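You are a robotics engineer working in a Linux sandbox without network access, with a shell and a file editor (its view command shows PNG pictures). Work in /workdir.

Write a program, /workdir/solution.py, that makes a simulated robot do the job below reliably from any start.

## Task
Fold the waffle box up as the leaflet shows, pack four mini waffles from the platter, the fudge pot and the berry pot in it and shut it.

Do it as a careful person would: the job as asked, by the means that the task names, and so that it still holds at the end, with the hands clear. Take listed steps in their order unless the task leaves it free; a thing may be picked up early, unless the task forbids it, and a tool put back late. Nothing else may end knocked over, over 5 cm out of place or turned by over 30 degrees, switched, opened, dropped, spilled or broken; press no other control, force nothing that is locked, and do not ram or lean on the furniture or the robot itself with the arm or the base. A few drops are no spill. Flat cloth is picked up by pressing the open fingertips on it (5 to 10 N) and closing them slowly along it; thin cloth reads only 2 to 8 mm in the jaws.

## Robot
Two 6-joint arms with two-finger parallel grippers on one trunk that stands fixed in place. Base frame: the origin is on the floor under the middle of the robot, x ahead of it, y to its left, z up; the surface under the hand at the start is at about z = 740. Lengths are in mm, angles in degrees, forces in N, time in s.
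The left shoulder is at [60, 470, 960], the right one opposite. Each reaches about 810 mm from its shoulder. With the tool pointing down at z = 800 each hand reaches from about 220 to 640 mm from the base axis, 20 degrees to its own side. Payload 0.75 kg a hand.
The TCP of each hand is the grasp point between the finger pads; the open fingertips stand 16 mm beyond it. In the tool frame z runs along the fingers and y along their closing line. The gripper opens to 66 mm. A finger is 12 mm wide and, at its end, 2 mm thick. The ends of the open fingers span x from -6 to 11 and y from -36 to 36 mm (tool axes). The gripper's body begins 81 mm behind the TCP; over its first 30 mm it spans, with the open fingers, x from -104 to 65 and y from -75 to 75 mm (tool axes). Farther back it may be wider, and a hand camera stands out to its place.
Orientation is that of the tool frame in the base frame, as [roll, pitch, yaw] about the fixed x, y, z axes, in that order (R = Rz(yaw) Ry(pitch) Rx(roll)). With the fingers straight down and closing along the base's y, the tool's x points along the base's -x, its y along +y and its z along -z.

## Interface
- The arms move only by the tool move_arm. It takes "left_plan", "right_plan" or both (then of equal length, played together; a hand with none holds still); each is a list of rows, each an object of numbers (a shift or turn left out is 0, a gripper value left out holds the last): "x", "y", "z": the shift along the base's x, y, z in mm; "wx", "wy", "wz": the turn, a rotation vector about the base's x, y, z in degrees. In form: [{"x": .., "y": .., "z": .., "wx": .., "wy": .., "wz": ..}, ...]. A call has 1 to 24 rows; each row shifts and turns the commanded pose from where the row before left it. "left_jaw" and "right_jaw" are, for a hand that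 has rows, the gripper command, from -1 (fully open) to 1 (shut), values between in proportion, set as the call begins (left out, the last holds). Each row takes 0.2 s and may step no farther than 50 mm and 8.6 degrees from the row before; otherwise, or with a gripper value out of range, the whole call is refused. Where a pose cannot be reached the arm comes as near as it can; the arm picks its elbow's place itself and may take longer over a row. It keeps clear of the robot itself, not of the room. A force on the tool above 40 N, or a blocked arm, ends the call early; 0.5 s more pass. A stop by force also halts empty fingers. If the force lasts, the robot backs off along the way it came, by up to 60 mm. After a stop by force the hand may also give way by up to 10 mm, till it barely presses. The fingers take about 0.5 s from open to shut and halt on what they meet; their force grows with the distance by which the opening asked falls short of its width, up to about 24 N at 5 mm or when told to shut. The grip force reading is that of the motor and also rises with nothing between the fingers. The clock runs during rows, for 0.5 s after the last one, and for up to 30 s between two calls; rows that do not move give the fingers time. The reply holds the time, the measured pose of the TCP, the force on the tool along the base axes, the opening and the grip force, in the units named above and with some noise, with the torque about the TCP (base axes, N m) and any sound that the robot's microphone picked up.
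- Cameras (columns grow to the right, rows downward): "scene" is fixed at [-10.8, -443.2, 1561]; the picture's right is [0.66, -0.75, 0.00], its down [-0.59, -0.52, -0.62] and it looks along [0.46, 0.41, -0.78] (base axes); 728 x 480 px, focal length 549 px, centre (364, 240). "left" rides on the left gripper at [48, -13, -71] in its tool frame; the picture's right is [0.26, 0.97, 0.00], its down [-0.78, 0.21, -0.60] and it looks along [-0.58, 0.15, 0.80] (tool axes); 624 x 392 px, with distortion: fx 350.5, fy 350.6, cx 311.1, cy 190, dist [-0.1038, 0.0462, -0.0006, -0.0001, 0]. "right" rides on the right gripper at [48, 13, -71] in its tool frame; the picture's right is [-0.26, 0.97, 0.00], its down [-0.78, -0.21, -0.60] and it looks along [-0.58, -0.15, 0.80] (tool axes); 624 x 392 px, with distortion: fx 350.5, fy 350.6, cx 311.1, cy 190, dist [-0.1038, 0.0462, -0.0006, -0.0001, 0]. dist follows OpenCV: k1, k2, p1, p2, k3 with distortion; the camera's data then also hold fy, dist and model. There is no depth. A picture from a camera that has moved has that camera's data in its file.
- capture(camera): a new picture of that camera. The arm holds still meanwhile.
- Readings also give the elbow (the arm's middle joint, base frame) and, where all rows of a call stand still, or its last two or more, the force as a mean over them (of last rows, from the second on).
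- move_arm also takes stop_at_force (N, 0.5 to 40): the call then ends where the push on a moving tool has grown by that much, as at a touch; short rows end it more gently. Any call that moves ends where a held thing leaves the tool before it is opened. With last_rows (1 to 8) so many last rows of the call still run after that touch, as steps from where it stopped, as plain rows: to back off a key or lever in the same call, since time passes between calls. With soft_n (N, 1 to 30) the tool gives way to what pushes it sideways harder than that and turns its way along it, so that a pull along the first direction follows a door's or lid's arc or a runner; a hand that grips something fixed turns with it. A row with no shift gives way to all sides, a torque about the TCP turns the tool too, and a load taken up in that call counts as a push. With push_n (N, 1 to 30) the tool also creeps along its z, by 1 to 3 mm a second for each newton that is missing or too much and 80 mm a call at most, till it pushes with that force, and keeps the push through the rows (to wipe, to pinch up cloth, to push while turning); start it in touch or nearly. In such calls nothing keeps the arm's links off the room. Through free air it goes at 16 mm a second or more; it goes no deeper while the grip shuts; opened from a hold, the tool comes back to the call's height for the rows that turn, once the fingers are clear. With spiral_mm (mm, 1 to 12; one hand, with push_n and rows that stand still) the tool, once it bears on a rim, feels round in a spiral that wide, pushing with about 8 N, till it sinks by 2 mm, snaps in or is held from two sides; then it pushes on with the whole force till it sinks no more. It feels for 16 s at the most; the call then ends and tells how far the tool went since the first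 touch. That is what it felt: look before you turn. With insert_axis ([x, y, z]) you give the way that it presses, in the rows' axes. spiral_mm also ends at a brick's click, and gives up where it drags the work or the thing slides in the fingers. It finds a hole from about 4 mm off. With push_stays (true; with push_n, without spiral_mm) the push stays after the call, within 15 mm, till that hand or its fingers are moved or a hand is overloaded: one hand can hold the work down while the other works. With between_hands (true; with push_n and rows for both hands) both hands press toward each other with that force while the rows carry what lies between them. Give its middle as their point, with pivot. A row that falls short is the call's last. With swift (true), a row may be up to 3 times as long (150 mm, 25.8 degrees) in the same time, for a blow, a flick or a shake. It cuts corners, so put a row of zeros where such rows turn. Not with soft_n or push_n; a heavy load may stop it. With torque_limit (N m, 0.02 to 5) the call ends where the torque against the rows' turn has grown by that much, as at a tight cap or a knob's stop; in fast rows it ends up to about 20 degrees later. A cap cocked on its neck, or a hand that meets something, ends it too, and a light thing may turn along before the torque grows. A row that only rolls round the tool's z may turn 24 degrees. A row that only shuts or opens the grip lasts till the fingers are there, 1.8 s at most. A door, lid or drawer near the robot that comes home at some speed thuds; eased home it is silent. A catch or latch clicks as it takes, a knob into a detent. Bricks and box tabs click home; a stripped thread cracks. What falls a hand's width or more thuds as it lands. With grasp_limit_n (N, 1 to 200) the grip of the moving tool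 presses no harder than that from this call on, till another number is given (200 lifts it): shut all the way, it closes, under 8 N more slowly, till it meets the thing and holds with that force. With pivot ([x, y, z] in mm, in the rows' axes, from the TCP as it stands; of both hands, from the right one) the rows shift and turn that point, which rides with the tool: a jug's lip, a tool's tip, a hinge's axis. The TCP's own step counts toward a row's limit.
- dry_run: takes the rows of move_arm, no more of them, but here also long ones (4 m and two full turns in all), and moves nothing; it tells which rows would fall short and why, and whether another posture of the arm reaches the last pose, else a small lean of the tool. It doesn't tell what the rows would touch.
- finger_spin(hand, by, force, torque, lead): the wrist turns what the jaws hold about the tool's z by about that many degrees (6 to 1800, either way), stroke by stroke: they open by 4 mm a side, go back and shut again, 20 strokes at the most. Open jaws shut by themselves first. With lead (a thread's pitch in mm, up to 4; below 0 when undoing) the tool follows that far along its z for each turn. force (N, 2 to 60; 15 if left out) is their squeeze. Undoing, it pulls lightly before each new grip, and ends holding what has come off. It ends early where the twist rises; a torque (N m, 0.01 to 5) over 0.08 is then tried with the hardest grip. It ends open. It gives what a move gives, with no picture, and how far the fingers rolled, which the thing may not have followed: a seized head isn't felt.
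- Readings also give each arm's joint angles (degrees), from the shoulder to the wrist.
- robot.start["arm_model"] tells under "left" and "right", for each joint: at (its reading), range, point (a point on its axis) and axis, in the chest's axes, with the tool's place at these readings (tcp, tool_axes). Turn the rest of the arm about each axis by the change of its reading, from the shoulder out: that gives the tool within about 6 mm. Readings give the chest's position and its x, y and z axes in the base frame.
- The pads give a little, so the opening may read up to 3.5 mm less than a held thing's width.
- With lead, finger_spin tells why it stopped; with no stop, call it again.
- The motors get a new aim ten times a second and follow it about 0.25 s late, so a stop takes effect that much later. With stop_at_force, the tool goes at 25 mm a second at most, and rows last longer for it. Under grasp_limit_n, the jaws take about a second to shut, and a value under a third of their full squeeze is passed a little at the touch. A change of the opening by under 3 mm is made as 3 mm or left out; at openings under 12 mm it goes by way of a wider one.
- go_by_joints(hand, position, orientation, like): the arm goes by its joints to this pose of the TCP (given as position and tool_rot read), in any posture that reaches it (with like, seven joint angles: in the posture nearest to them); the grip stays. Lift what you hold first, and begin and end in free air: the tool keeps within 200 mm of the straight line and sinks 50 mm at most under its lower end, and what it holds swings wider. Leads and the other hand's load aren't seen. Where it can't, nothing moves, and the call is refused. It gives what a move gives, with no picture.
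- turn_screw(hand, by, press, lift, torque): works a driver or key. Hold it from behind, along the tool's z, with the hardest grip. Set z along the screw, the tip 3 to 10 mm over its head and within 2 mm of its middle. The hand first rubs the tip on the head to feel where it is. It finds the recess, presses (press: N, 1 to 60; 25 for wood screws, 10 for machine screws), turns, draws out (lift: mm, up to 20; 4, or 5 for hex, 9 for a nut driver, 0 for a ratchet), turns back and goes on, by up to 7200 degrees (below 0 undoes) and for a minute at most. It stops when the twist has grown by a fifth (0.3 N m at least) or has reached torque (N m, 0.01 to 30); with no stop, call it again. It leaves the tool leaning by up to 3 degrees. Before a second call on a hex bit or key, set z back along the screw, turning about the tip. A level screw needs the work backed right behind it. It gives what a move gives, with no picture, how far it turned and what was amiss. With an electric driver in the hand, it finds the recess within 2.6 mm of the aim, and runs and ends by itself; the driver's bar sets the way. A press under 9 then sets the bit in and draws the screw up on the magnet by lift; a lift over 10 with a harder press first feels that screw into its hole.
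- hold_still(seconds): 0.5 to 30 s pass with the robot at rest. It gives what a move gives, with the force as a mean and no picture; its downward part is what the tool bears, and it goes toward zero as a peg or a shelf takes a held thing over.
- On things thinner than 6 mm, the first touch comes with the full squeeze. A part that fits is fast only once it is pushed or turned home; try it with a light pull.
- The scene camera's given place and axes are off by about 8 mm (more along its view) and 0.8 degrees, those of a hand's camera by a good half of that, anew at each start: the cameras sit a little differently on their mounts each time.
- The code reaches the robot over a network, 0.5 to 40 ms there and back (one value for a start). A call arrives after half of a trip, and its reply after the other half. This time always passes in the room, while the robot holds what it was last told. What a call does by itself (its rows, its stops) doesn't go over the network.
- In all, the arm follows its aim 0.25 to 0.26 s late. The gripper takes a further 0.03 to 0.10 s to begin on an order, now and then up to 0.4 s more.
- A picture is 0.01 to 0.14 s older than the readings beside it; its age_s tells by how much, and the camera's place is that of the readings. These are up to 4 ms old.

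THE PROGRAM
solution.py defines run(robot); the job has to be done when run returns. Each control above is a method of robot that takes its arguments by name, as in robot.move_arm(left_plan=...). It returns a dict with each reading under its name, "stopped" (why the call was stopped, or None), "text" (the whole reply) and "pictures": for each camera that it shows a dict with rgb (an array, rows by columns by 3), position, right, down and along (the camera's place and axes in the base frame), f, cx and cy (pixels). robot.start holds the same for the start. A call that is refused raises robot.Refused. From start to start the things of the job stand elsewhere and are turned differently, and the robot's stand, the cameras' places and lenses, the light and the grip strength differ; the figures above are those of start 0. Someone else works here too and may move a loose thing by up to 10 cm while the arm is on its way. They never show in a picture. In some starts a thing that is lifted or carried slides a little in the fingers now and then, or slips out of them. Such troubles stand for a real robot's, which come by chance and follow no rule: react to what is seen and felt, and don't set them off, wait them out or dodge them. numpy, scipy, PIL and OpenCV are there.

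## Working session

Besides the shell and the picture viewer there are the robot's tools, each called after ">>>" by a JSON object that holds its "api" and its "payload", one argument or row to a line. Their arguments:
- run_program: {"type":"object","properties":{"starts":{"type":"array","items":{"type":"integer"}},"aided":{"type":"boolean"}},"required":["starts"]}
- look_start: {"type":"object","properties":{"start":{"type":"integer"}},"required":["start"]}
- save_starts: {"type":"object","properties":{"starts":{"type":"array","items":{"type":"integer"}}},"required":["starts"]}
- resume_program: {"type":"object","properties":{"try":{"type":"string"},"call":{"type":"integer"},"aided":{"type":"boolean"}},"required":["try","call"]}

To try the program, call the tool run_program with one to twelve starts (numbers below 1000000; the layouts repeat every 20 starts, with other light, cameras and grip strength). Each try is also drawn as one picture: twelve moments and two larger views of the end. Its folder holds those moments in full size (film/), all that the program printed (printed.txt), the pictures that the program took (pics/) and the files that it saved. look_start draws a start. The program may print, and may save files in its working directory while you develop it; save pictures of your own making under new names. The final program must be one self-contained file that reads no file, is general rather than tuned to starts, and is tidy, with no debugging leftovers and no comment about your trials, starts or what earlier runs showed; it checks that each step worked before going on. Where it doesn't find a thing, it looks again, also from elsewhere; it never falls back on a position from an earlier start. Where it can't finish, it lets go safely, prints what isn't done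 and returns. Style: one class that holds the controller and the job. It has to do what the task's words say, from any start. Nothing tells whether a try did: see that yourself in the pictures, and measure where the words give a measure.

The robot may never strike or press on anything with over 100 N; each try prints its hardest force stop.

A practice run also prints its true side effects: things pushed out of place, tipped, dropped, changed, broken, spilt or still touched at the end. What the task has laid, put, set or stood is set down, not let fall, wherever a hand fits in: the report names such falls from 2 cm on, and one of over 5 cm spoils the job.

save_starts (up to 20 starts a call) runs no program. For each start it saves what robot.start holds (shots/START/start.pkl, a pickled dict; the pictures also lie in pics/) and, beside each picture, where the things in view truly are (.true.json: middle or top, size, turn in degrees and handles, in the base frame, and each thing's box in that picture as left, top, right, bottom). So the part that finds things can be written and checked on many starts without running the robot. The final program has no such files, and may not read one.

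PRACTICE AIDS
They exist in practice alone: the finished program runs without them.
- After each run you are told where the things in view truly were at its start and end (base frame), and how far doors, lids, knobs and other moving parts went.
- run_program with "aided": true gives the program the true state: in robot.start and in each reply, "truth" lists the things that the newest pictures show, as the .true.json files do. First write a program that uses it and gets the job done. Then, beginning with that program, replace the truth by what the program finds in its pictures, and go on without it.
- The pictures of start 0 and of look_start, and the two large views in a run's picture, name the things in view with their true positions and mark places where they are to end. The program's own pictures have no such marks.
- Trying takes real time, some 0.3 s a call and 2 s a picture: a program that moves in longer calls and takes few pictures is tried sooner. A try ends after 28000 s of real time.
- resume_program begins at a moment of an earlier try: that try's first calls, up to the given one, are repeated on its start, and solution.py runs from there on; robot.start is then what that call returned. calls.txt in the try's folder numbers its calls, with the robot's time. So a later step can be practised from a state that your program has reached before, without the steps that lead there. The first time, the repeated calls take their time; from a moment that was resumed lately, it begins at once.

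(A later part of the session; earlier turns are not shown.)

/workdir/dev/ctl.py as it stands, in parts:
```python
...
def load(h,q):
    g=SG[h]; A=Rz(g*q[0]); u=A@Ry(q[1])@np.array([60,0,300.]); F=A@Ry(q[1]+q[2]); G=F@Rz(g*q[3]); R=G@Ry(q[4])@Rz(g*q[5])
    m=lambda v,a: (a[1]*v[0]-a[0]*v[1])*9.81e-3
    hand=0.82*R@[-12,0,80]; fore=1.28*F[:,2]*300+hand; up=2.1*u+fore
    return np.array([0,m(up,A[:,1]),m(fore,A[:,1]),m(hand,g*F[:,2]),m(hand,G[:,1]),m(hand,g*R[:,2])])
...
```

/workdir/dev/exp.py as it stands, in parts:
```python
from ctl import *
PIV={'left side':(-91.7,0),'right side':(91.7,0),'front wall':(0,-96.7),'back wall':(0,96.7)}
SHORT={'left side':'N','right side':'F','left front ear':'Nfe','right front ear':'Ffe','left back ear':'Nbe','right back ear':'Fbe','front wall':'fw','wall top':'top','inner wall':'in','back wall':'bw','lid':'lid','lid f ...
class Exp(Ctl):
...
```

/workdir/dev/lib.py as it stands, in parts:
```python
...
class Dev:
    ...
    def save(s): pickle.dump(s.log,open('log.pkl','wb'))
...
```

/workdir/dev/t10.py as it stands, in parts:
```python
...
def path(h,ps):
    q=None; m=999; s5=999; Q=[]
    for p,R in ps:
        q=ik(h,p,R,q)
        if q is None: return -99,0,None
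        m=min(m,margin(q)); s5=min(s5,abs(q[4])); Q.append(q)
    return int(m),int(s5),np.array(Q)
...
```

View /tmp/m.png

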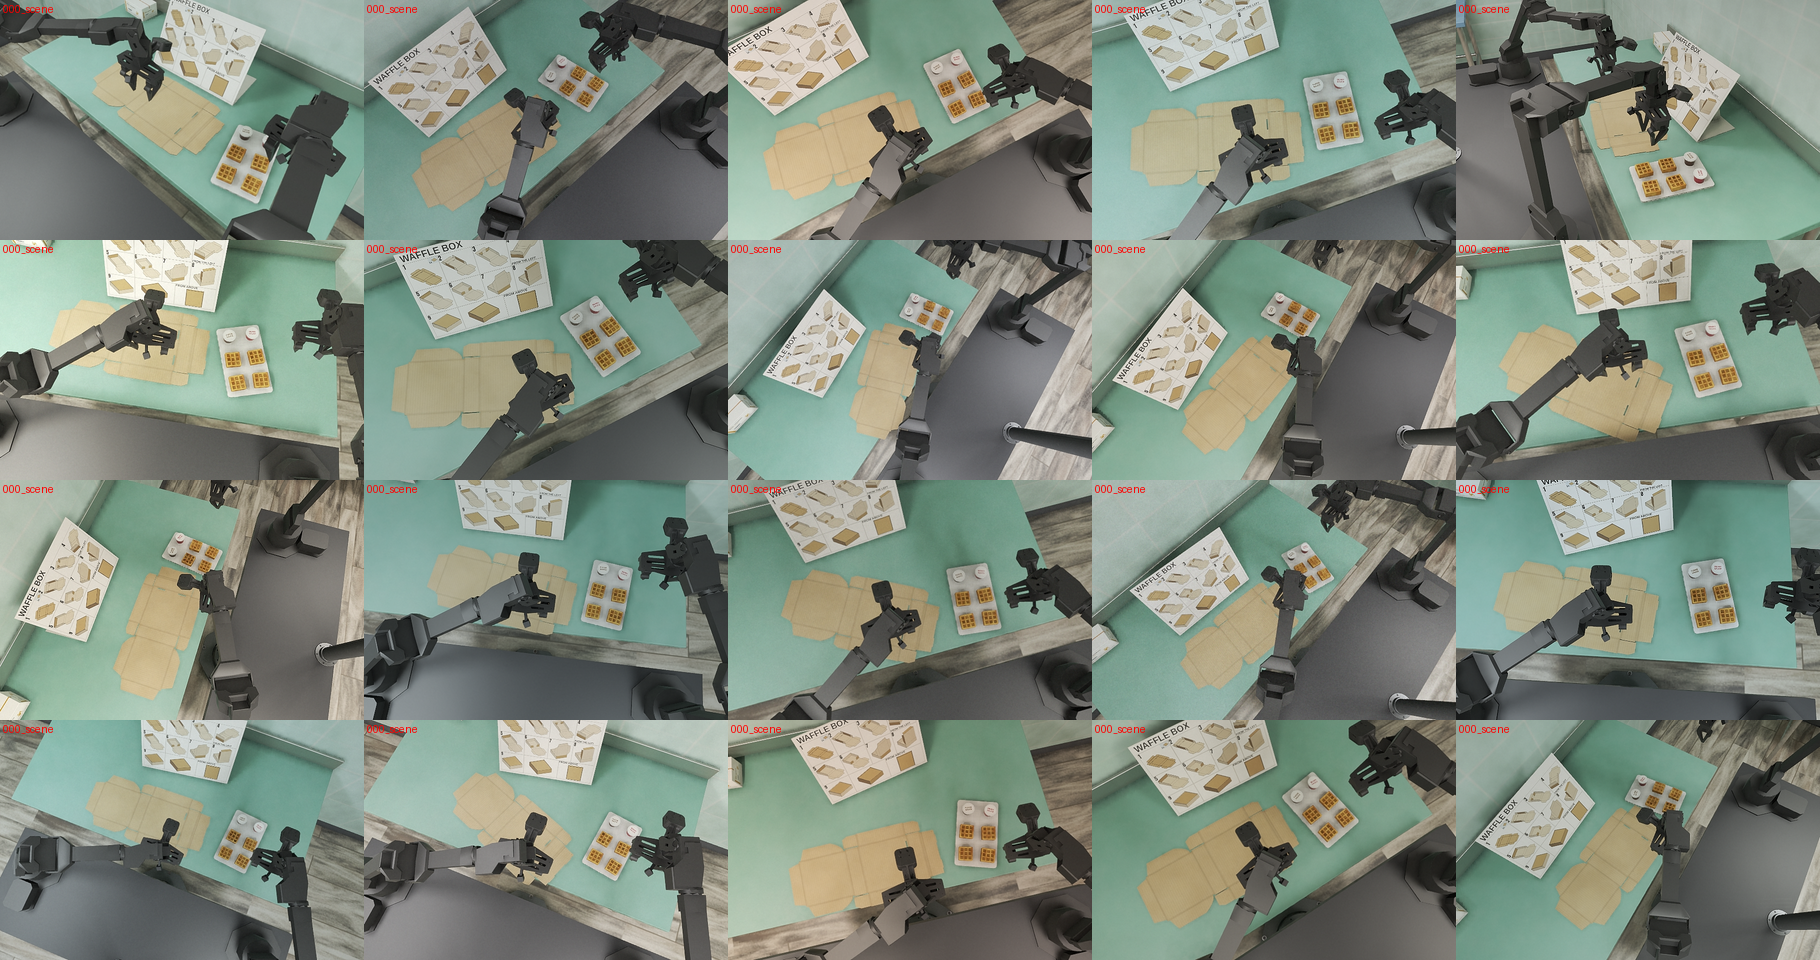

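```bash
mkdir -p /workdir/src; cd /workdir; cat > src/a_base.py <<'E'
"""Fold the waffle box, pack four waffles and two pots in it, and shut it.

Lengths are in mm, angles in degrees, forces in N. Places are given in the box's frame unless
said otherwise: its origin lies on the table under the middle of the box's floor, y runs toward
the lid and x away from the robot. A pose is (place, axes, tip): the point `tip` of the tool is
at `place` and the tool's axes are the columns of `axes`.
"""
import re
from types import SimpleNamespace

import cv2
import numpy as np
from scipy.spatial.transform import Rotation

LEFT, RIGHT, SCENE = "left", "right", "scene"
HANDS = (LEFT, RIGHT)
TABLE = 740.0
X, Y, Z = np.eye(3)


# ------------------------------------------------------------------------------ geometry

def vec(*values):
    return np.array(values, float)


def unit(v):
    return v / np.linalg.norm(v, axis=-1, keepdims=True)


def cos(angle):
    return np.cos(np.radians(angle))


def sin(angle):
    return np.sin(np.radians(angle))


def atan(rise, run):
    return np.degrees(np.arctan2(rise, run))


def wrap(angle, period=360):
    return (angle + period / 2) % period - period / 2


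def turn(rotation_vector):
    return cv2.Rodrigues(np.radians(rotation_vector))[0]


def turn_between(start, end):
    return Rotation.from_matrix(end @ start.T).as_rotvec(degrees=True)


def steps(start, end, count):
    """Evenly spaced values after `start`, up to `end`."""
    return np.linspace(start, end, count + 1)[1:]


def tool_axes(along, closing):
    return np.column_stack([np.cross(closing, along), closing, along])


def leaning(azimuth, tilt, roll=0):
    """Axes of a tool that points down and, by `tilt`, toward `azimuth`."""
    return turn(azimuth * Z) @ turn(-tilt * Y) @ tool_axes(-Z, Y) @ turn(roll * Z)


def twist(axis, point):
    """Motion per degree about a line, as (turn, shift of the origin)."""
    return np.radians(np.r_[axis, np.cross(point, axis)])


# ----------------------------------------------------------------------------- arm model

JOINT_LOW = vec(-175, -104, 2, -175, -105, -175)
JOINT_HIGH = vec(175, 70, 178, 175, 126, 175)
UPPER_ARM, FOREARM, HAND_LENGTH = vec(60, 0, 300), 300.0, 199.7
SAG = vec(0, 0.132, 0.156, 1.1, 0.66, 2.0)        # lag per N m of the arm's own weight
GIVE = vec(0.6, 0.22, 0.2, 1.1, 0.5, 2.5)         # lag per N m of a push at the fingers
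FLEX = vec(0, 0, 0, 0, 0.3, 0)                    # bend per N m that the motors do not read
PLAY = vec(0.16, 0.19, 0.21, 0.17, 0.2, 0.15)     # dead band of the friction
PLAY_PER_LOAD = vec(0, 0.072, 0.031, 0, 0.1, 0)
LEVER = np.radians([600, 600, 450, 100, 200, 20])  # fingertip travel per degree


def shoulder(hand):
    return vec(60, 470 if hand == LEFT else -470, 960)


def linkage(hand, joints):
    """Joint axes, a point on each, and the tool's place and axes, in the base frame."""
    mirror = -1 if hand == LEFT else 1
    base = turn(mirror * joints[0] * Z)
    fore = base @ turn((joints[1] + joints[2]) * Y)
    rolled = fore @ turn(mirror * joints[3] * Z)
    tool = rolled @ turn(joints[4] * Y) @ turn(mirror * joints[5] * Z)
    root = shoulder(hand)
    elbow = root + base @ turn(joints[1] * Y) @ UPPER_ARM
    wrist = elbow + FOREARM * fore[:, 2]
    return SimpleNamespace(
        axes=np.array([mirror * Z, base[:, 1], base[:, 1], mirror * fore[:, 2], rolled[:, 1],
                       mirror * tool[:, 2]]),
        points=np.array([root, root, elbow, wrist, wrist, wrist]),
        tcp=wrist + HAND_LENGTH * tool[:, 2], tool=tool)


def joints_for(hand, tcp, tool, near=None):
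    """Joint angles for a pose of the TCP, in the posture nearest to `near`."""
    mirror = -1 if hand == LEFT else 1
    wrist = tcp - HAND_LENGTH * tool[:, 2] - shoulder(hand)
    span, upper = np.linalg.norm(wrist), np.linalg.norm(UPPER_ARM)
    if span > upper + FOREARM - 0.5:
        raise RuntimeError(f"a pose is beyond the {hand} arm's reach")
    azimuth, slope = atan(wrist[1], wrist[0]), atan(np.hypot(*wrist[:2]), wrist[2])
    back, on = (np.degrees(np.arccos((a * a + span * span - b * b) / (2 * a * span)))
                for a, b in ((upper, FOREARM), (FOREARM, upper)))
    lift = slope - back - atan(UPPER_ARM[0], UPPER_ARM[2])
    rest = (turn(azimuth * Z) @ turn((slope + on) * Y)).T @ tool
    postures = [vec(mirror * azimuth, lift, slope + on - lift,
                    mirror * atan(k * rest[1, 2], k * rest[0, 2]),
                    k * np.degrees(np.arccos(np.clip(rest[2, 2], -1, 1))),
                    mirror * atan(k * rest[2, 1], -k * rest[2, 0])) for k in (1, -1)]
    if near is None:
        return postures[0]
    return min((near + wrap(p - near) for p in postures), key=lambda p: np.abs(p - near).sum())


def joint_margin(joints):
    return min((joints - JOINT_LOW).min(), (JOINT_HIGH - joints).min())


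def weight_torques(hand, joints):
    arm = linkage(hand, joints)
    upper, fore = np.diff(arm.points[1:4], axis=0)
    held = 0.82 * arm.tool @ vec(-12, 0, 80)
    moments = [0 * Z, 2.1 * upper + 1.28 * fore + held, 1.28 * fore + held, held, held, held]
    return (arm.axes * np.cross(moments, -9.81e-3 * Z)).sum(1)


def push_torques(hand, joints, force, tip):
    arm = linkage(hand, joints)
    return (arm.axes * np.cross(arm.tcp + arm.tool @ tip - arm.points, force)).sum(1) / 1000


E
cat > src/b_box.py <<'E'
# ------------------------------------------------------------------------- the box's card

HALF_CARD = 1.5
SIDE_HINGE, EAR_HINGE, END_HINGE, WING_HINGE = 91.7, 93.2, 96.7, 87.3
WALL, WALL_TOP, INNER_WALL, LID = 51.0, 6.8, 48.2, 183.2
SIDES = {-1: "near", 1: "far"}
ENDS = {-1: "front", 1: "back"}


def card_panels():
    """Each panel's parent, hinge point, hinge axis and convex outlines on the flat blank."""
    def strip(y0, half0, y1, half1, middle=0):
        return [(middle - half0, y0), (middle + half0, y0),
                (middle + half1, y1), (middle - half1, y1)]

    side = [(91.7, -93.2), (142.5, -93.2), (142.5, 93.2), (91.7, 93.2)]
    ear = [(95.4, 93.2), (140.6, 93.2), (140.6, 132.5), (130.3, 152.4), (95.4, 152.4)]
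    wing = [(87.3, 154), (97.7, 157.8), (107.7, 165), (116.3, 175.4), (130, 201.7),
            (130, 307.2), (87.3, 323.7)]
    tabs = [strip(-202.6, 18, -205.6, 16, middle) for middle in (-50, 50)]
    panels = {
        "floor": (None, -END_HINGE * Y, X, [strip(-96.7, 91.7, 96.7, 91.7)]),
        "front wall": ("floor", -END_HINGE * Y, -X, [strip(-96.7, 93, -147.6, 93)]),
        "wall top": ("front wall", -147.6 * Y, -X, [strip(-147.6, 89, -154.4, 89)]),
        "inner wall": ("wall top", -154.4 * Y, -X, [strip(-154.4, 88.8, -202.6, 86)] + tabs),
        "back wall": ("floor", END_HINGE * Y, X, [strip(96.7, 91.5, 147.8, 91.5)]),
        "lid": ("back wall", 147.8 * Y, X, [strip(147.8, 87.3, 331, 87.3)]),
        "flap": ("lid", 331 * Y, X, [strip(331, 82.3, 374, 70.4)])}
    for sx, which in SIDES.items():
        panels[f"{which} side"] = ("floor", sx * SIDE_HINGE * X, -sx * Y, [side * vec(sx, 1)])
        panels[f"{which} wing"] = ("lid", sx * WING_HINGE * X, -sx * Y, [wing * vec(sx, 1)])
        for sy, end in ENDS.items():
            panels[f"{which} {end} ear"] = (f"{which} side", sy * EAR_HINGE * Y, sy * X,
                                            [ear * vec(sx, sy)])
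    return panels


def card_model():
    """The panels as convex plates (bounding planes) with points along their rims."""
    panels = card_panels()
    names = list(panels)
    carried = np.eye(len(names), dtype=bool)
    planes, plate_panel, rim = [], [], []
    for index, (parent, _, _, outlines) in enumerate(panels.values()):
        if parent:
            carried[index] |= carried[names.index(parent)]
        for outline in outlines:
            corners = np.c_[outline, np.zeros(len(outline))]
            faces = [(*Z, HALF_CARD), (*-Z, HALF_CARD)]
            for a, b in zip(corners, np.roll(corners, -1, 0)):
                out = unit(np.cross(b - a, Z))
                out *= np.sign(out @ (a - corners.mean(0)))
                faces.append((*out, out @ a))
                count = int(np.linalg.norm(b - a) / 5.5)
                rim += [(index, *(a + (b - a) * (k + 0.5) / count), *out) for k in range(count)]
            planes.append(faces + faces[:9 - len(faces)][:1] * (9 - len(faces)))
            plate_panel.append(index)
    rim = np.array(rim)
    return SimpleNamespace(panels=panels, names=names, carried=carried, planes=np.array(planes),
                           plate_panel=plate_panel, rim_panel=rim[:, 0].astype(int),
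                           rim=rim[:, 1:4], rim_out=rim[:, 4:])


CARD = card_model()

# The state that the pictures are fitted with: the box's x, y and yaw, its folds, and the errors
# of the scene camera and of each arm (six joints, then its camera's shift and turn).
BOX = slice(0, 3)
FOLDS = slice(3, 3 + len(CARD.names))
FOLD = {name: FOLDS.start + index for index, name in enumerate(CARD.names)}
ERRORS = {SCENE: slice(FOLDS.stop, FOLDS.stop + 6), LEFT: slice(FOLDS.stop + 6, FOLDS.stop + 18),
          RIGHT: slice(FOLDS.stop + 18, FOLDS.stop + 30)}
STATE_SIZE = FOLDS.stop + 30


def posed_card(state):
    """The card in the base frame, with the motion that each entry of the state gives it."""
    origin = vec(state[0], state[1], TABLE + HALF_CARD)
    frames = {None: (turn(state[2] * Z), origin)}
    twists = [np.r_[0 * X, X], np.r_[0 * Y, Y], twist(Z, origin)]
    for name, (parent, point, axis, _) in CARD.panels.items():
        axes, shift = frames[parent]
        folded = axes @ turn(state[FOLD[name]] * axis)
        frames[name] = (folded, shift + (axes - folded) @ point)
        twists.append(twist(axes @ axis, shift + axes @ point))
    axes, shift = (np.array([frames[name][k] for name in CARD.names]) for k in (0, 1))
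    normals = np.einsum("pij,pkj->pki", axes[CARD.plate_panel], CARD.planes[..., :3])
    own = axes[CARD.rim_panel]
    return SimpleNamespace(
        twists=np.array(twists), normals=normals,
        offsets=CARD.planes[..., 3] + np.einsum("pki,pi->pk", normals, shift[CARD.plate_panel]),
        rim=np.einsum("nij,nj->ni", own, CARD.rim) + shift[CARD.rim_panel],
        out=np.einsum("nij,nj->ni", own, CARD.rim_out), up=own[:, :, 2])


def hits_card(card, eye, points):
    """Which of the rays from `eye` through `points` meet the card."""
    room = (card.offsets - card.normals @ eye).T[:, :, None].astype(np.float32)
    speed = (card.normals.transpose(1, 0, 2) @ (points - eye).T + 1e-9).astype(np.float32)
    time = room / speed
    return (np.where(speed < 0, time, 0).max(0) < np.where(speed > 0, time, 1e9).min(0)).any(0)


# ------------------------------------------------------------------------------- pictures

def project(camera, points):
    """Pixels of base-frame points; those out of view land outside the picture."""
    local = (points - camera.eye) @ camera.axes
    flat = local[..., :2] / np.maximum(local[..., 2:], 1e-3)
    radius = (flat ** 2).sum(-1, keepdims=True).clip(0, 4)
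    k1, k2 = camera.distortion[:2]
    pixels = camera.centre + camera.focal * flat * (1 + k1 * radius + k2 * radius ** 2)
    return pixels.clip(-1e4, 1e4)


def sample(image, pixels):
    """The image's values at a grid of pixels; NaN outside it."""
    return cv2.remap(image, pixels.astype(np.float32), None, cv2.INTER_LINEAR,
                     borderValue=(np.nan,) * 4)


def table_grid(x_range, y_range, step, height=0):
    xs, ys = np.meshgrid(np.arange(*x_range, step), np.arange(*y_range, step), indexing="ij")
    return np.stack([xs, ys, np.full(xs.shape, TABLE + height)], -1).astype(float)


def tones(rgb):
    """Redness, blueness and brightness of each pixel, as logarithms."""
    red, green, blue = np.log(cv2.GaussianBlur(rgb.astype(np.float32), (0, 0), 0.7) + 3).T
    return np.ascontiguousarray(np.stack([red - green, blue - green, (red + green) / 2]).T)


def table_tone(camera, tone):
    """The tone of the green table top in a picture, or None if too little of it shows."""
    seen = sample(tone, project(camera, table_grid((300, 700), (-520, 520), 4))).reshape(-1, 3)
    green = seen[(seen[:, 0] < -0.06) & (seen[:, 0] < seen[:, 1]) & (seen[:, 2] > 4.2)]
    return np.median(green, 0) if len(green) > 300 else None


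def card_and_table(tone):
    """For tones relative to the table's: how card-like, and which are card and which table."""
    red, blue, bright = np.moveaxis(tone, -1, 0)
    warmth = (red - blue) / 0.44
    return (warmth, (warmth > 0.58) & (warmth < 2.2) & (bright > -1.1),
            (warmth < 0.3) & (red < 0.11) & (bright > -0.75))


def outline_offsets(card, camera, reach):
    """Seek the card's outline against the table within `reach` of where the model has it."""
    view = camera.eye - card.rim
    face = np.where(((view * card.up).sum(1) > 0) != ((view * card.out).sum(1) > 0), 1, -1)
    up = card.up * face[:, None]
    points = card.rim + HALF_CARD * up
    across = unit(np.cross(view, np.cross(card.up, card.out)))
    across *= np.sign((across * (card.out + up)).sum(1))[:, None]
    pixel = np.linalg.norm(view, axis=1) / camera.focal[0]
    pixels = project(camera, points)
    index = np.flatnonzero((np.abs(pixels - camera.centre) < camera.centre + 10).all(1))
    for distance in (0.5, 4):
        beside = points[index] + distance * pixel[index, None] * across[index]
        index = index[~hits_card(card, camera.eye, beside)]
    if len(index) < 2:
        return None
    points, across, pixel, pixels = points[index], across[index], pixel[index], pixels[index]
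    direction = project(camera, points + across * pixel[:, None]) - pixels
    limit = np.clip(reach / pixel, 2, 60)
    margin, half = 3, int(limit.max()) + 4
    offsets = np.arange(-half, half + 1.0)
    lines = sample(camera.tone, pixels[:, None] + offsets[:, None] * direction[:, None])
    warmth, is_card, is_table = card_and_table(lines)
    at = np.arange(margin - 1, len(offsets) - margin)
    inside, outside = at - margin + 1, at + margin
    level = (warmth[:, inside] + warmth[:, outside]) / 2
    above, below = warmth[:, at] - level, warmth[:, at + 1] - level
    crossing = is_card[:, inside] & is_table[:, outside] & (above >= 0) & (below < 0)
    place = np.where(crossing, offsets[at] + above / np.where(crossing, above - below, 1), 1e3)
    offset = place[np.arange(len(index)), np.abs(place).argmin(1)]
    found = np.abs(offset) <= limit
    return SimpleNamespace(
        panel=CARD.rim_panel[index], offset=offset * pixel, found=found,
        noise=np.hypot(0.4 * pixel, 0.4), lever=np.c_[np.cross(points, across), across],
        wrong=~found & (is_table[:, half - margin] | is_card[:, half + margin]))


def aimed(picture, state):
    """A picture's camera with its errors taken out, and the motion that each error gives it."""
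    error = state[ERRORS[picture.name]]
    if picture.name == SCENE:
        carrier, twists = np.eye(3), []
        eye, axes = picture.eye, picture.axes
    else:
        arm = linkage(picture.name, picture.joints + error[:6])
        carrier, twists = arm.tool, list(map(twist, arm.axes, arm.points))
        eye, axes = arm.tcp + carrier @ picture.mount_eye, picture.mount_axes
    eye = eye + carrier @ error[-6:-3]
    twists += [np.r_[0 * axis, axis] for axis in carrier.T]
    twists += [twist(axis, eye) for axis in carrier.T]
    return SimpleNamespace(**{**vars(picture), "eye": eye, "twists": np.array(twists),
                              "axes": carrier @ turn(error[-3:]) @ axes})


def fit_outline(pictures, start, expected, spread, reaches, ignored=()):
    """Fit the state to the card's outline; entries with no spread stay as they are."""
    state, free = start.copy(), spread > 0
    trusted = ~CARD.carried[:, [CARD.names.index(name) for name in ignored]].any(1)
    for reach in reaches:
        card, rows, offsets, noise = posed_card(state), [np.zeros((0, STATE_SIZE))], [[]], [[]]
        for picture in pictures:
            camera = aimed(picture, state)
            edge = outline_offsets(card, camera, reach)
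            if edge:
                used = edge.found & trusted[edge.panel]
                row = np.zeros((used.sum(), STATE_SIZE))
                row[:, :FOLDS.stop] = edge.lever[used] @ card.twists.T
                row[:, FOLDS] *= CARD.carried[edge.panel[used]]
                row[:, ERRORS[picture.name]] = -edge.lever[used] @ camera.twists.T
                rows.append(row)
                offsets.append(edge.offset[used])
                noise.append(np.hypot(edge.noise[used], reach / 5))
        rows, offsets, noise = np.vstack(rows)[:, free], np.hstack(offsets), np.hstack(noise)
        stiffness, change = spread[free] ** -2, np.zeros(free.sum())
        for _ in range(4):
            weighted = rows.T * (0.3 / (noise ** 2 + (offsets - rows @ change) ** 2))
            change = np.linalg.solve(weighted @ rows + np.diag(stiffness),
                                     weighted @ offsets + stiffness * (expected - state)[free])
        state[free] += change
    return state


def agreement(pictures, state):
    """How many points of the model's outline the pictures confirm, and how many they deny."""
    card, confirmed, denied = posed_card(state), 0.0, 0.0
    for picture in pictures:
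        edge = outline_offsets(card, aimed(picture, state), 3)
        if edge:
            close = np.exp(-(edge.offset / edge.noise) ** 2 / 12)[edge.found]
            confirmed += close.sum()
            denied += edge.wrong.sum() + 0.5 * (1 - close).sum()
    return confirmed, denied


def search_table(picture, state, yaws):
    """The state with the box shifted and turned to where the picture shows its shape."""
    camera, cell = aimed(picture, state), 5
    table = table_grid((-250, 1150), (-700, 850), cell)
    _, is_card, is_table = card_and_table(sample(camera.tone, project(camera, table)))
    seen = is_card.astype(np.float32) - is_table
    best, best_score = state, -np.inf
    for yaw in yaws:
        trial = state.copy()
        trial[2] = yaw
        around = table_grid(state[0] + vec(-420, 420), state[1] + vec(-420, 420), cell)
        shape = hits_card(posed_card(trial), camera.eye, around.reshape(-1, 3))
        shape = shape.reshape(around.shape[:2]).astype(np.uint8)
        template = 2.0 * shape - cv2.dilate(shape, np.ones((9, 9)))
        scores = cv2.matchTemplate(seen, template.astype(np.float32), cv2.TM_CCORR)
        if scores.max() > best_score:
            corner = np.unravel_index(scores.argmax(), scores.shape)
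            trial[:2] += (table[corner] - around[0, 0])[:2]
            best, best_score = trial, scores.max()
    return best


E
cat > dev/off.py <<'E'
# offline helpers for the real program
import sys,pickle,json,glob,time
sys.path.insert(0,'/workdir/dev')
import numpy as np
np.set_printoptions(precision=2,suppress=True,linewidth=200)
for f in sorted(glob.glob('/workdir/src/[a-d]_*.py')): exec(compile(open(f).read(),f,'exec'))
def mk(name,raw,mount=None,last={}):
    p=SimpleNamespace(name=name,eye=vec(*raw['position']),axes=Rotation.from_matrix(np.column_stack([raw[k] for k in ('right','down','along')])).as_matrix(),focal=vec(raw['f'],raw.get('fy',raw['f'])),centre=vec(raw['cx'],raw['cy']),distortion=vec(*raw.get('dist',(0,0))))
    t=tones(raw['rgb']); g=table_tone(p,t)
    if g is not None: last[name]=g
    p.tone=t-last[name]; p.rgb=raw['rgb']
    if name!='scene':
        p.mount_eye,p.mount_axes=mount[name]; tool=p.axes@p.mount_axes.T
        q=joints_for(name,p.eye-tool@p.mount_eye,tool); p.joints=q+FLEX*weight_torques(name,q)
    return p
def mounts(start):
    M={}
    for h in HANDS:
        raw=start['pictures'][h]; R=Rotation.from_euler('xyz',start[h+'_tool_rot'],degrees=True).as_matrix()
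        M[h]=(R.T@(vec(*raw['position'])-start[h+'_position']),R.T@Rotation.from_matrix(np.column_stack([raw[k] for k in ('right','down','along')])).as_matrix())
    return M
def overlay(p,state,scale=1):
    cam=aimed(p,state); im=p.rgb.copy(); card=posed_card(state)
    if scale!=1: im=cv2.resize(im,None,fx=scale,fy=scale,interpolation=cv2.INTER_CUBIC)
    for u in project(cam,card.rim):
        if abs(u).max()<3000: cv2.circle(im,tuple(int(v) for v in ((u+.5)*scale-.5)*8),6,(255,0,0),-1,cv2.LINE_AA,3)
    return im
def show(ims,cols=3,out='/tmp/m.png'):
    from PIL import Image
    h=max(i.shape[0] for i in ims); w=max(i.shape[1] for i in ims); W=np.zeros((h*((len(ims)+cols-1)//cols),w*cols,3),np.uint8)
    for k,i in enumerate(ims): W[k//cols*h:k//cols*h+i.shape[0],k%cols*w:k%cols*w+i.shape[1]]=i
    Image.fromarray(W).save(out)
E
cat > dev/u1.py <<'E'
from off import *
for i in range(32):
    st=pickle.load(open(f'/workdir/shots/{i}/start.pkl','rb')); T=json.load(open(f'/workdir/shots/{i}/pics/000_scene.true.json'))['things'][0]
    p=mk('scene',st['pictures']['scene']); s=np.zeros(STATE_SIZE); s[:3]=430,50,0; t=time.time()
    s=search_table(p,s,np.arange(-45,46,5)); t1=time.time()-t
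    sp=np.zeros(STATE_SIZE); sp[:3]=30,30,10; sp[ERRORS[SCENE]]=8,8,15,.8,.8,.8
    s2=fit_outline([p],s,s,sp,(15,10,6,4,3,2)); M=mounts(st)
    print(i,T['name'],s[:3]-[*T['centre'][:2],T['yaw']],s2[:3]-[*T['centre'][:2],T['yaw']],np.round(agreement([p],s2)),'%.2f %.2f'%(t1,time.time()-t-t1),M['left'][0])
E
cd dev; python3 u1.py
```

```text
0 waffle box [-8. -2. -1.] [-10.86  -3.29   0.36] [233.   1.] 0.98 0.03 [ 47.9  -12.45 -71.4 ]
1 waffle box [-1.  2.  2.] [-1.07  2.13  0.66] [226.   4.] 0.94 0.03 [ 47.8  -12.76 -71.3 ]
2 waffle box [19. -4. -2.] [12.9   1.26 -0.5 ] [230.   4.] 0.94 0.03 [ 47.63 -13.02 -71.58]
3 waffle box [ 7. -5. -1.] [-0.01  0.86  0.16] [258.   5.] 0.95 0.03 [ 48.28 -12.85 -71.68]
4 waffle box [-13.  -7.  -2.] [-4.72 -4.75 -0.32] [123.   4.] 0.91 0.03 [ 47.95 -13.15 -71.57]
5 waffle box [-1. 11.  1.] [-0.4  -0.6  -0.06] [245.   1.] 0.95 0.03 [ 47.75 -13.23 -71.2 ]
6 waffle box [18. 18.  3.] [-4.78 11.51  0.44] [246.  12.] 0.97 0.03 [ 48.03 -12.93 -71.57]
7 waffle box [ 16. -20.   0.] [11.58 -5.66  0.84] [183.  48.] 0.94 0.03 [ 48.25 -12.93 -71.49]
8 waffle box [ 5.  5. -1.] [-1.89 -0.08 -0.52] [246.   9.] 0.99 0.03 [ 48.65 -12.63 -71.49]
9 waffle box [ 0. -5.  0.] [ 0.43 -0.67 -0.78] [192.  32.] 0.95 0.03 [ 48.28 -12.74 -71.59]
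10 waffle box [ 6. 19.  4.] [ 7.27 13.24  1.41] [257.   6.] 0.95 0.03 [ 48.05 -13.13 -71.4 ]
11 waffle box [18. 17.  2.] [1.33 6.38 0.13] [205.  27.] 0.96 0.03 [ 48.23 -12.53 -71.27]
12 waffle box [  1. -18.   2.] [-2.08 -6.8  -0.15] [250.  15.] 0.95 0.03 [ 47.78 -12.53 -71.41]
13 waffle box [ 2.  3. -2.] [ 4.7  -1.66  0.2 ] [234.   9.] 0.97 0.03 [ 48.45 -12.51 -71.3 ]
14 waffle box [ 9. -1. -3.] [ 1.94 -0.61 -0.67] [241.   3.] 0.93 0.03 [ 47.75 -13.03 -71.3 ]
15 waffle box [  8. -10.   3.] [ -0.47 -12.51  -0.14] [247.   6.] 0.97 0.03 [ 47.93 -12.43 -71.47]
16 waffle box [1. 5. 1.] [-1.91 -2.5  -0.63] [228.  33.] 0.95 0.04 [ 47.53 -12.13 -71.37]
17 waffle box [  0. -20.  -1.] [  0.01 -10.12  -0.41] [210.  24.] 1.03 0.04 [ 48.25 -12.73 -71.19]
18 waffle box [22.  4.  2.] [14.84 -0.26 -0.09] [250.   3.] 1.02 0.04 [ 48.28 -12.48 -71.16]
19 waffle box [  9. -12.   0.] [ 5.3  -8.23  0.5 ] [231.   7.] 1.04 0.04 [ 48.02 -12.99 -71.32]
20 waffle box [-3. 13. -1.] [-1.72 11.45 -0.06] [241.   7.] 1.07 0.04 [ 47.55 -12.85 -71.47]
21 waffle box [ 4. -3.  2.] [-1.23 -2.38  0.48] [248.   5.] 1.08 0.04 [ 48.28 -12.53 -71.5 ]
22 waffle box [-1.  1. -2.] [-0.58 -0.81 -0.3 ] [225.   3.] 1.05 0.04 [ 47.85 -12.75 -71.67]
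23 waffle box [ 7. 15. -1.] [0.82 7.12 0.14] [258.   4.] 1.10 0.04 [ 48.16 -12.98 -71.54]
24 waffle box [-18.  -2.  -2.] [-9.94  0.09 -0.59] [231.   5.] 0.99 0.03 [ 47.65 -12.67 -71.55]
25 waffle box [-1. 31.  1.] [ 0.84 15.15  1.1 ] [239.   4.] 0.94 0.02 [ 48.31 -12.41 -71.57]
26 waffle box [18. 18. -2.] [2.29 4.59 0.13] [204.   9.] 0.79 0.02 [ 48.16 -12.28 -71.44]
27 waffle box [  1. -15.   5.] [ 8.18 -1.65  0.22] [161.  54.] 0.83 0.04 [ 48.52 -13.09 -71.52]
28 waffle box [ 5. -5. -1.] [ 1.25 -3.22 -0.18] [232.   7.] 1.00 0.02 [ 48.25 -12.85 -71.37]
29 waffle box [-15.  20.   0.] [-13.91   6.9    0.5 ] [231.  12.] 0.84 0.02 [ 48.43 -12.33 -71.37]
30 waffle box [ 6. -6. -1.] [ 5.71 -5.04  0.2 ] [249.   7.] 1.06 0.04 [ 48.55 -12.63 -71.39]
31 waffle box [-7. -3.  2.] [-7.81  6.6   0.17] [231.  23.] 1.06 0.04 [ 48.43 -13.03 -71.58]
```

```bash
cd /workdir/dev; cat > u2.py <<'E'
from off import *
ims=[];MM=[]
for i in (7,9,11,16,27,31):
    st=pickle.load(open(f'/workdir/shots/{i}/start.pkl','rb'))
    p=mk('scene',st['pictures']['scene']); s=np.zeros(STATE_SIZE); s[:3]=430,50,0
    s=search_table(p,s,np.arange(-45,46,5))
    sp=np.zeros(STATE_SIZE); sp[:3]=30,30,10; sp[ERRORS[SCENE]]=8,8,15,.8,.8,.8
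    s2=fit_outline([p],s,s,sp,(15,10,6,4,3,2)); u=project(p,vec(s[0],s[1]+80,740)).astype(int)
    _,c,g=card_and_table(p.tone); im=overlay(p,s2,1); m=np.zeros_like(im); m[c]=(255,200,0); m[g]=(0,120,0)
    x0=max(0,u[0]-190); y0=max(0,min(180,u[1]-150)); ims+=[cv2.resize(k[y0:y0+300,x0:x0+380],None,fx=1.2,fy=1.2) for k in (im,m)]
show(ims,4)
for i in range(32):
    st=pickle.load(open(f'/workdir/shots/{i}/start.pkl','rb')); M=mounts(st); MM.append([np.r_[M[h][0],M[h][1].T.ravel()] for h in HANDS])
np.set_printoptions(precision=4); print(np.mean(MM,0),np.std(MM,0))
E
python3 u2.py
```

```text
[[ 48.0911 -12.737  -71.4386   0.256    0.9667  -0.0001  -0.7757   0.2054  -0.5967  -0.5768   0.1528   0.8024]
 [ 47.8508  12.6564 -70.5211  -0.2561   0.9667   0.0001  -0.7757  -0.2054  -0.5967  -0.5767  -0.1529   0.8025]] [[0.3033 0.2787 0.1358 0.001  0.0003 0.0009 0.0006 0.0009 0.0008 0.0008 0.0011 0.0006]
 [0.5161 0.3746 0.2931 0.0011 0.0003 0.0009 0.0007 0.0009 0.0008 0.0009 0.001  0.0006]]
```

View /tmp/m.png

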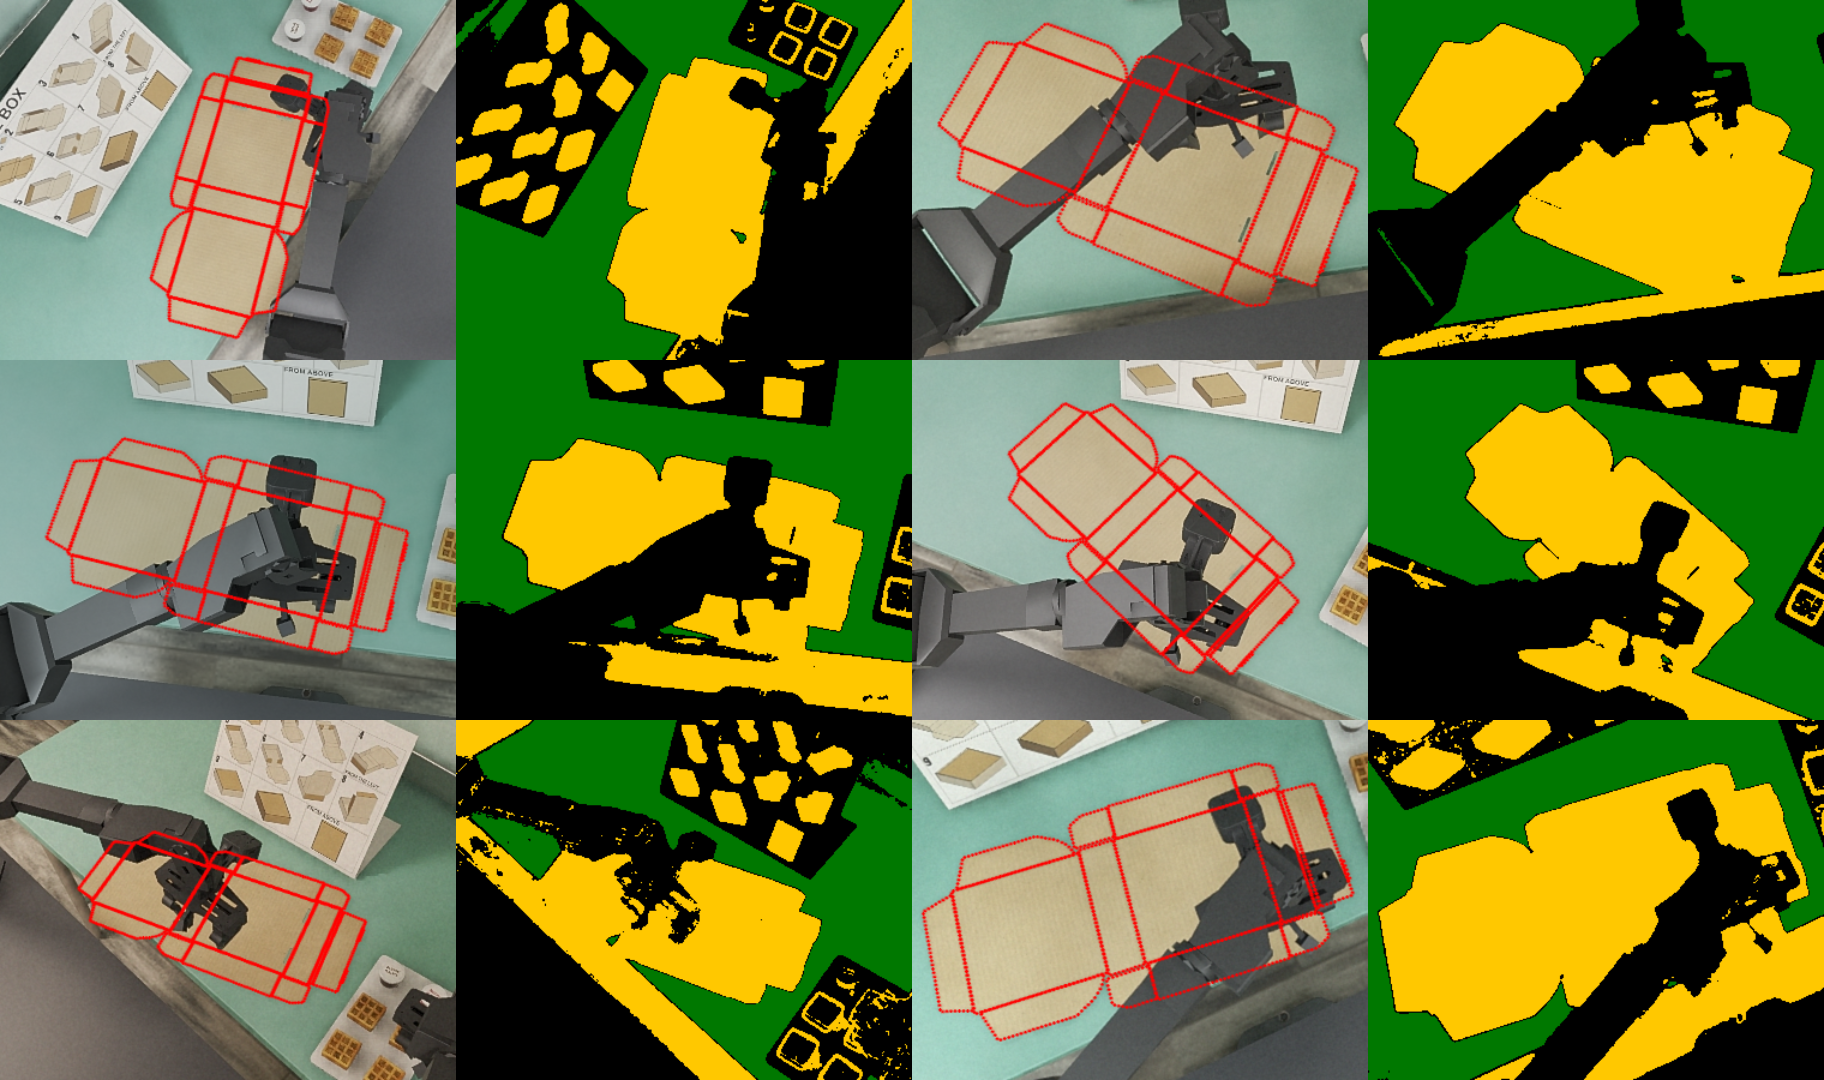

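```bash
cd /workdir/dev; cat ../runs/006_start3/solution.py; cat > u3.py <<'E'
from off import *
np.set_printoptions(precision=4)
for run in ('006_start0','006_start3'):
    L=pickle.load(open(f'/workdir/runs/{run}/log.pkl','rb'))
    for h in HANDS:
        A=[]
        for c,raw,r,T in L:
            if c==h:
                R=Rotation.from_euler('xyz',r[h+'_tool_rot'],degrees=True).as_matrix(); A.append(np.r_[R.T@(vec(*raw['position'])-r[h+'_position']),(R.T@np.column_stack([raw[k] for k in ('right','down','along')])).T.ravel()])
        print(run,h,len(A),np.median(A,0),np.std(A,0)[:3])
np.set_printoptions(precision=2)
W=[]
for i in range(32):
    st=pickle.load(open(f'/workdir/shots/{i}/start.pkl','rb')); M=mounts(st); row=[]
    for c in ('scene','left'):
        p=mk(c,st['pictures'][c],M); t=sample(p.tone,project(p,table_grid((300,700),(-520,520),4))).reshape(-1,3); w=(t[:,0]-t[:,1])/.44
        k=(w>.7)&(w<1.7); row+=[np.median(w[k]),np.median(t[k,0]),np.median(t[k,2])]
    W.append(row)
W=np.array(W); print(W.min(0),np.median(W,0),W.max(0))
E
python3 u3.py
```

```text
import sys; sys.path.insert(0,'/workdir/dev')
from lib import *
def run(robot):
    d=Dev(robot); o,B,yaw=d.box()
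    W=lambda x,y,z: o+B@np.array([x,y,z],float)
    rng=np.random.default_rng(1)
    park={'left':([300,450,1000],point(0,10)),'right':([300,-450,1000],point(0,10))}
    d.jmove(**park,quiet=True); d.cap('scene')
    for h in HANDS:
        g=SG[h]; n=0
        while n<26:
            R=point(g*55+rng.uniform(-90,90),rng.uniform(0,40),0); R=R@Rz(rng.uniform(-100,100))
            cam=np.array([48,13*g,-71.]); al=R@np.array([-.58,-.15*g,.8])
            if al[2]>-0.6: continue
            tgt=W(rng.uniform(-60,60),rng.uniform(-100,0) if h=='right' else rng.uniform(-50,200),0)
            p=tgt-al*rng.uniform(220,330)-R@cam
            q=ik(h,p,R)
            if margin(q)<8 or q[4]<15 or p[2]<860 or p[0]>520: continue
            q0=ik(h,*d.cmd[h],d.q(h))
            if min(fk(h,q0+(q-q0)*k/10)[0][2] for k in range(11))<850 or max(fk(h,q0+(q-q0)*k/10)[0][0] for k in range(11))>540: continue
            d.jmove(**{h:(p,R)},quiet=True,hold=1); d.cap(h); n+=1
        d.move(**{h:(d.cmd[h][0]+[0,0,60],None)},quiet=True)
        for j in (-0.3,0.4,1):
            d.move(**{h:(None,None),h+'_jaw':j},hold=3,quiet=True); d.cap(h)
        d.jmove(**{h:park[h]},quiet=True)
    d.save()
006_start0 left 29 [ 47.7889 -12.6602 -71.2605   0.2548   0.967   -0.0001  -0.776    0.2044  -0.5966  -0.577    0.1522   0.8025] [0.2665 0.2947 0.197 ]
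006_start0 right 29 [ 48.3737  12.9639 -70.7194  -0.2569   0.9664  -0.0003  -0.7754  -0.2064  -0.5968  -0.5768  -0.1532   0.8024] [0.2928 0.2926 0.2313]
006_start3 left 29 [ 48.1941 -12.9024 -71.3438   0.2561   0.9666   0.0006  -0.7755   0.2059  -0.5969  -0.577    0.1524   0.8024] [0.2382 0.1989 0.1527]
006_start3 right 29 [ 47.8142  12.4609 -70.581   -0.2555   0.9668   0.0007  -0.7758  -0.2046  -0.5968  -0.5768  -0.1531   0.8025] [0.2575 0.2771 0.1871]Traceback (most recent call last):
  File "/workdir/dev/u3.py", line 16, in <module>
    p=mk(c,st['pictures'][c],M); t=sample(p.tone,project(p,table_grid((300,700),(-520,520),4))).reshape(-1,3); w=(t[:,0]-t[:,1])/.44
  File "/workdir/dev/off.py", line 14, in mk
    q=joints_for(name,p.eye-tool@p.mount_eye,tool); p.joints=q+FLEX*weight_torques(name,q)
  File "/workdir/src/a_base.py", line 114, in joints_for
    raise RuntimeError(f"a pose is beyond the {hand} arm's reach")
RuntimeError: a pose is beyond the left arm's reach
```

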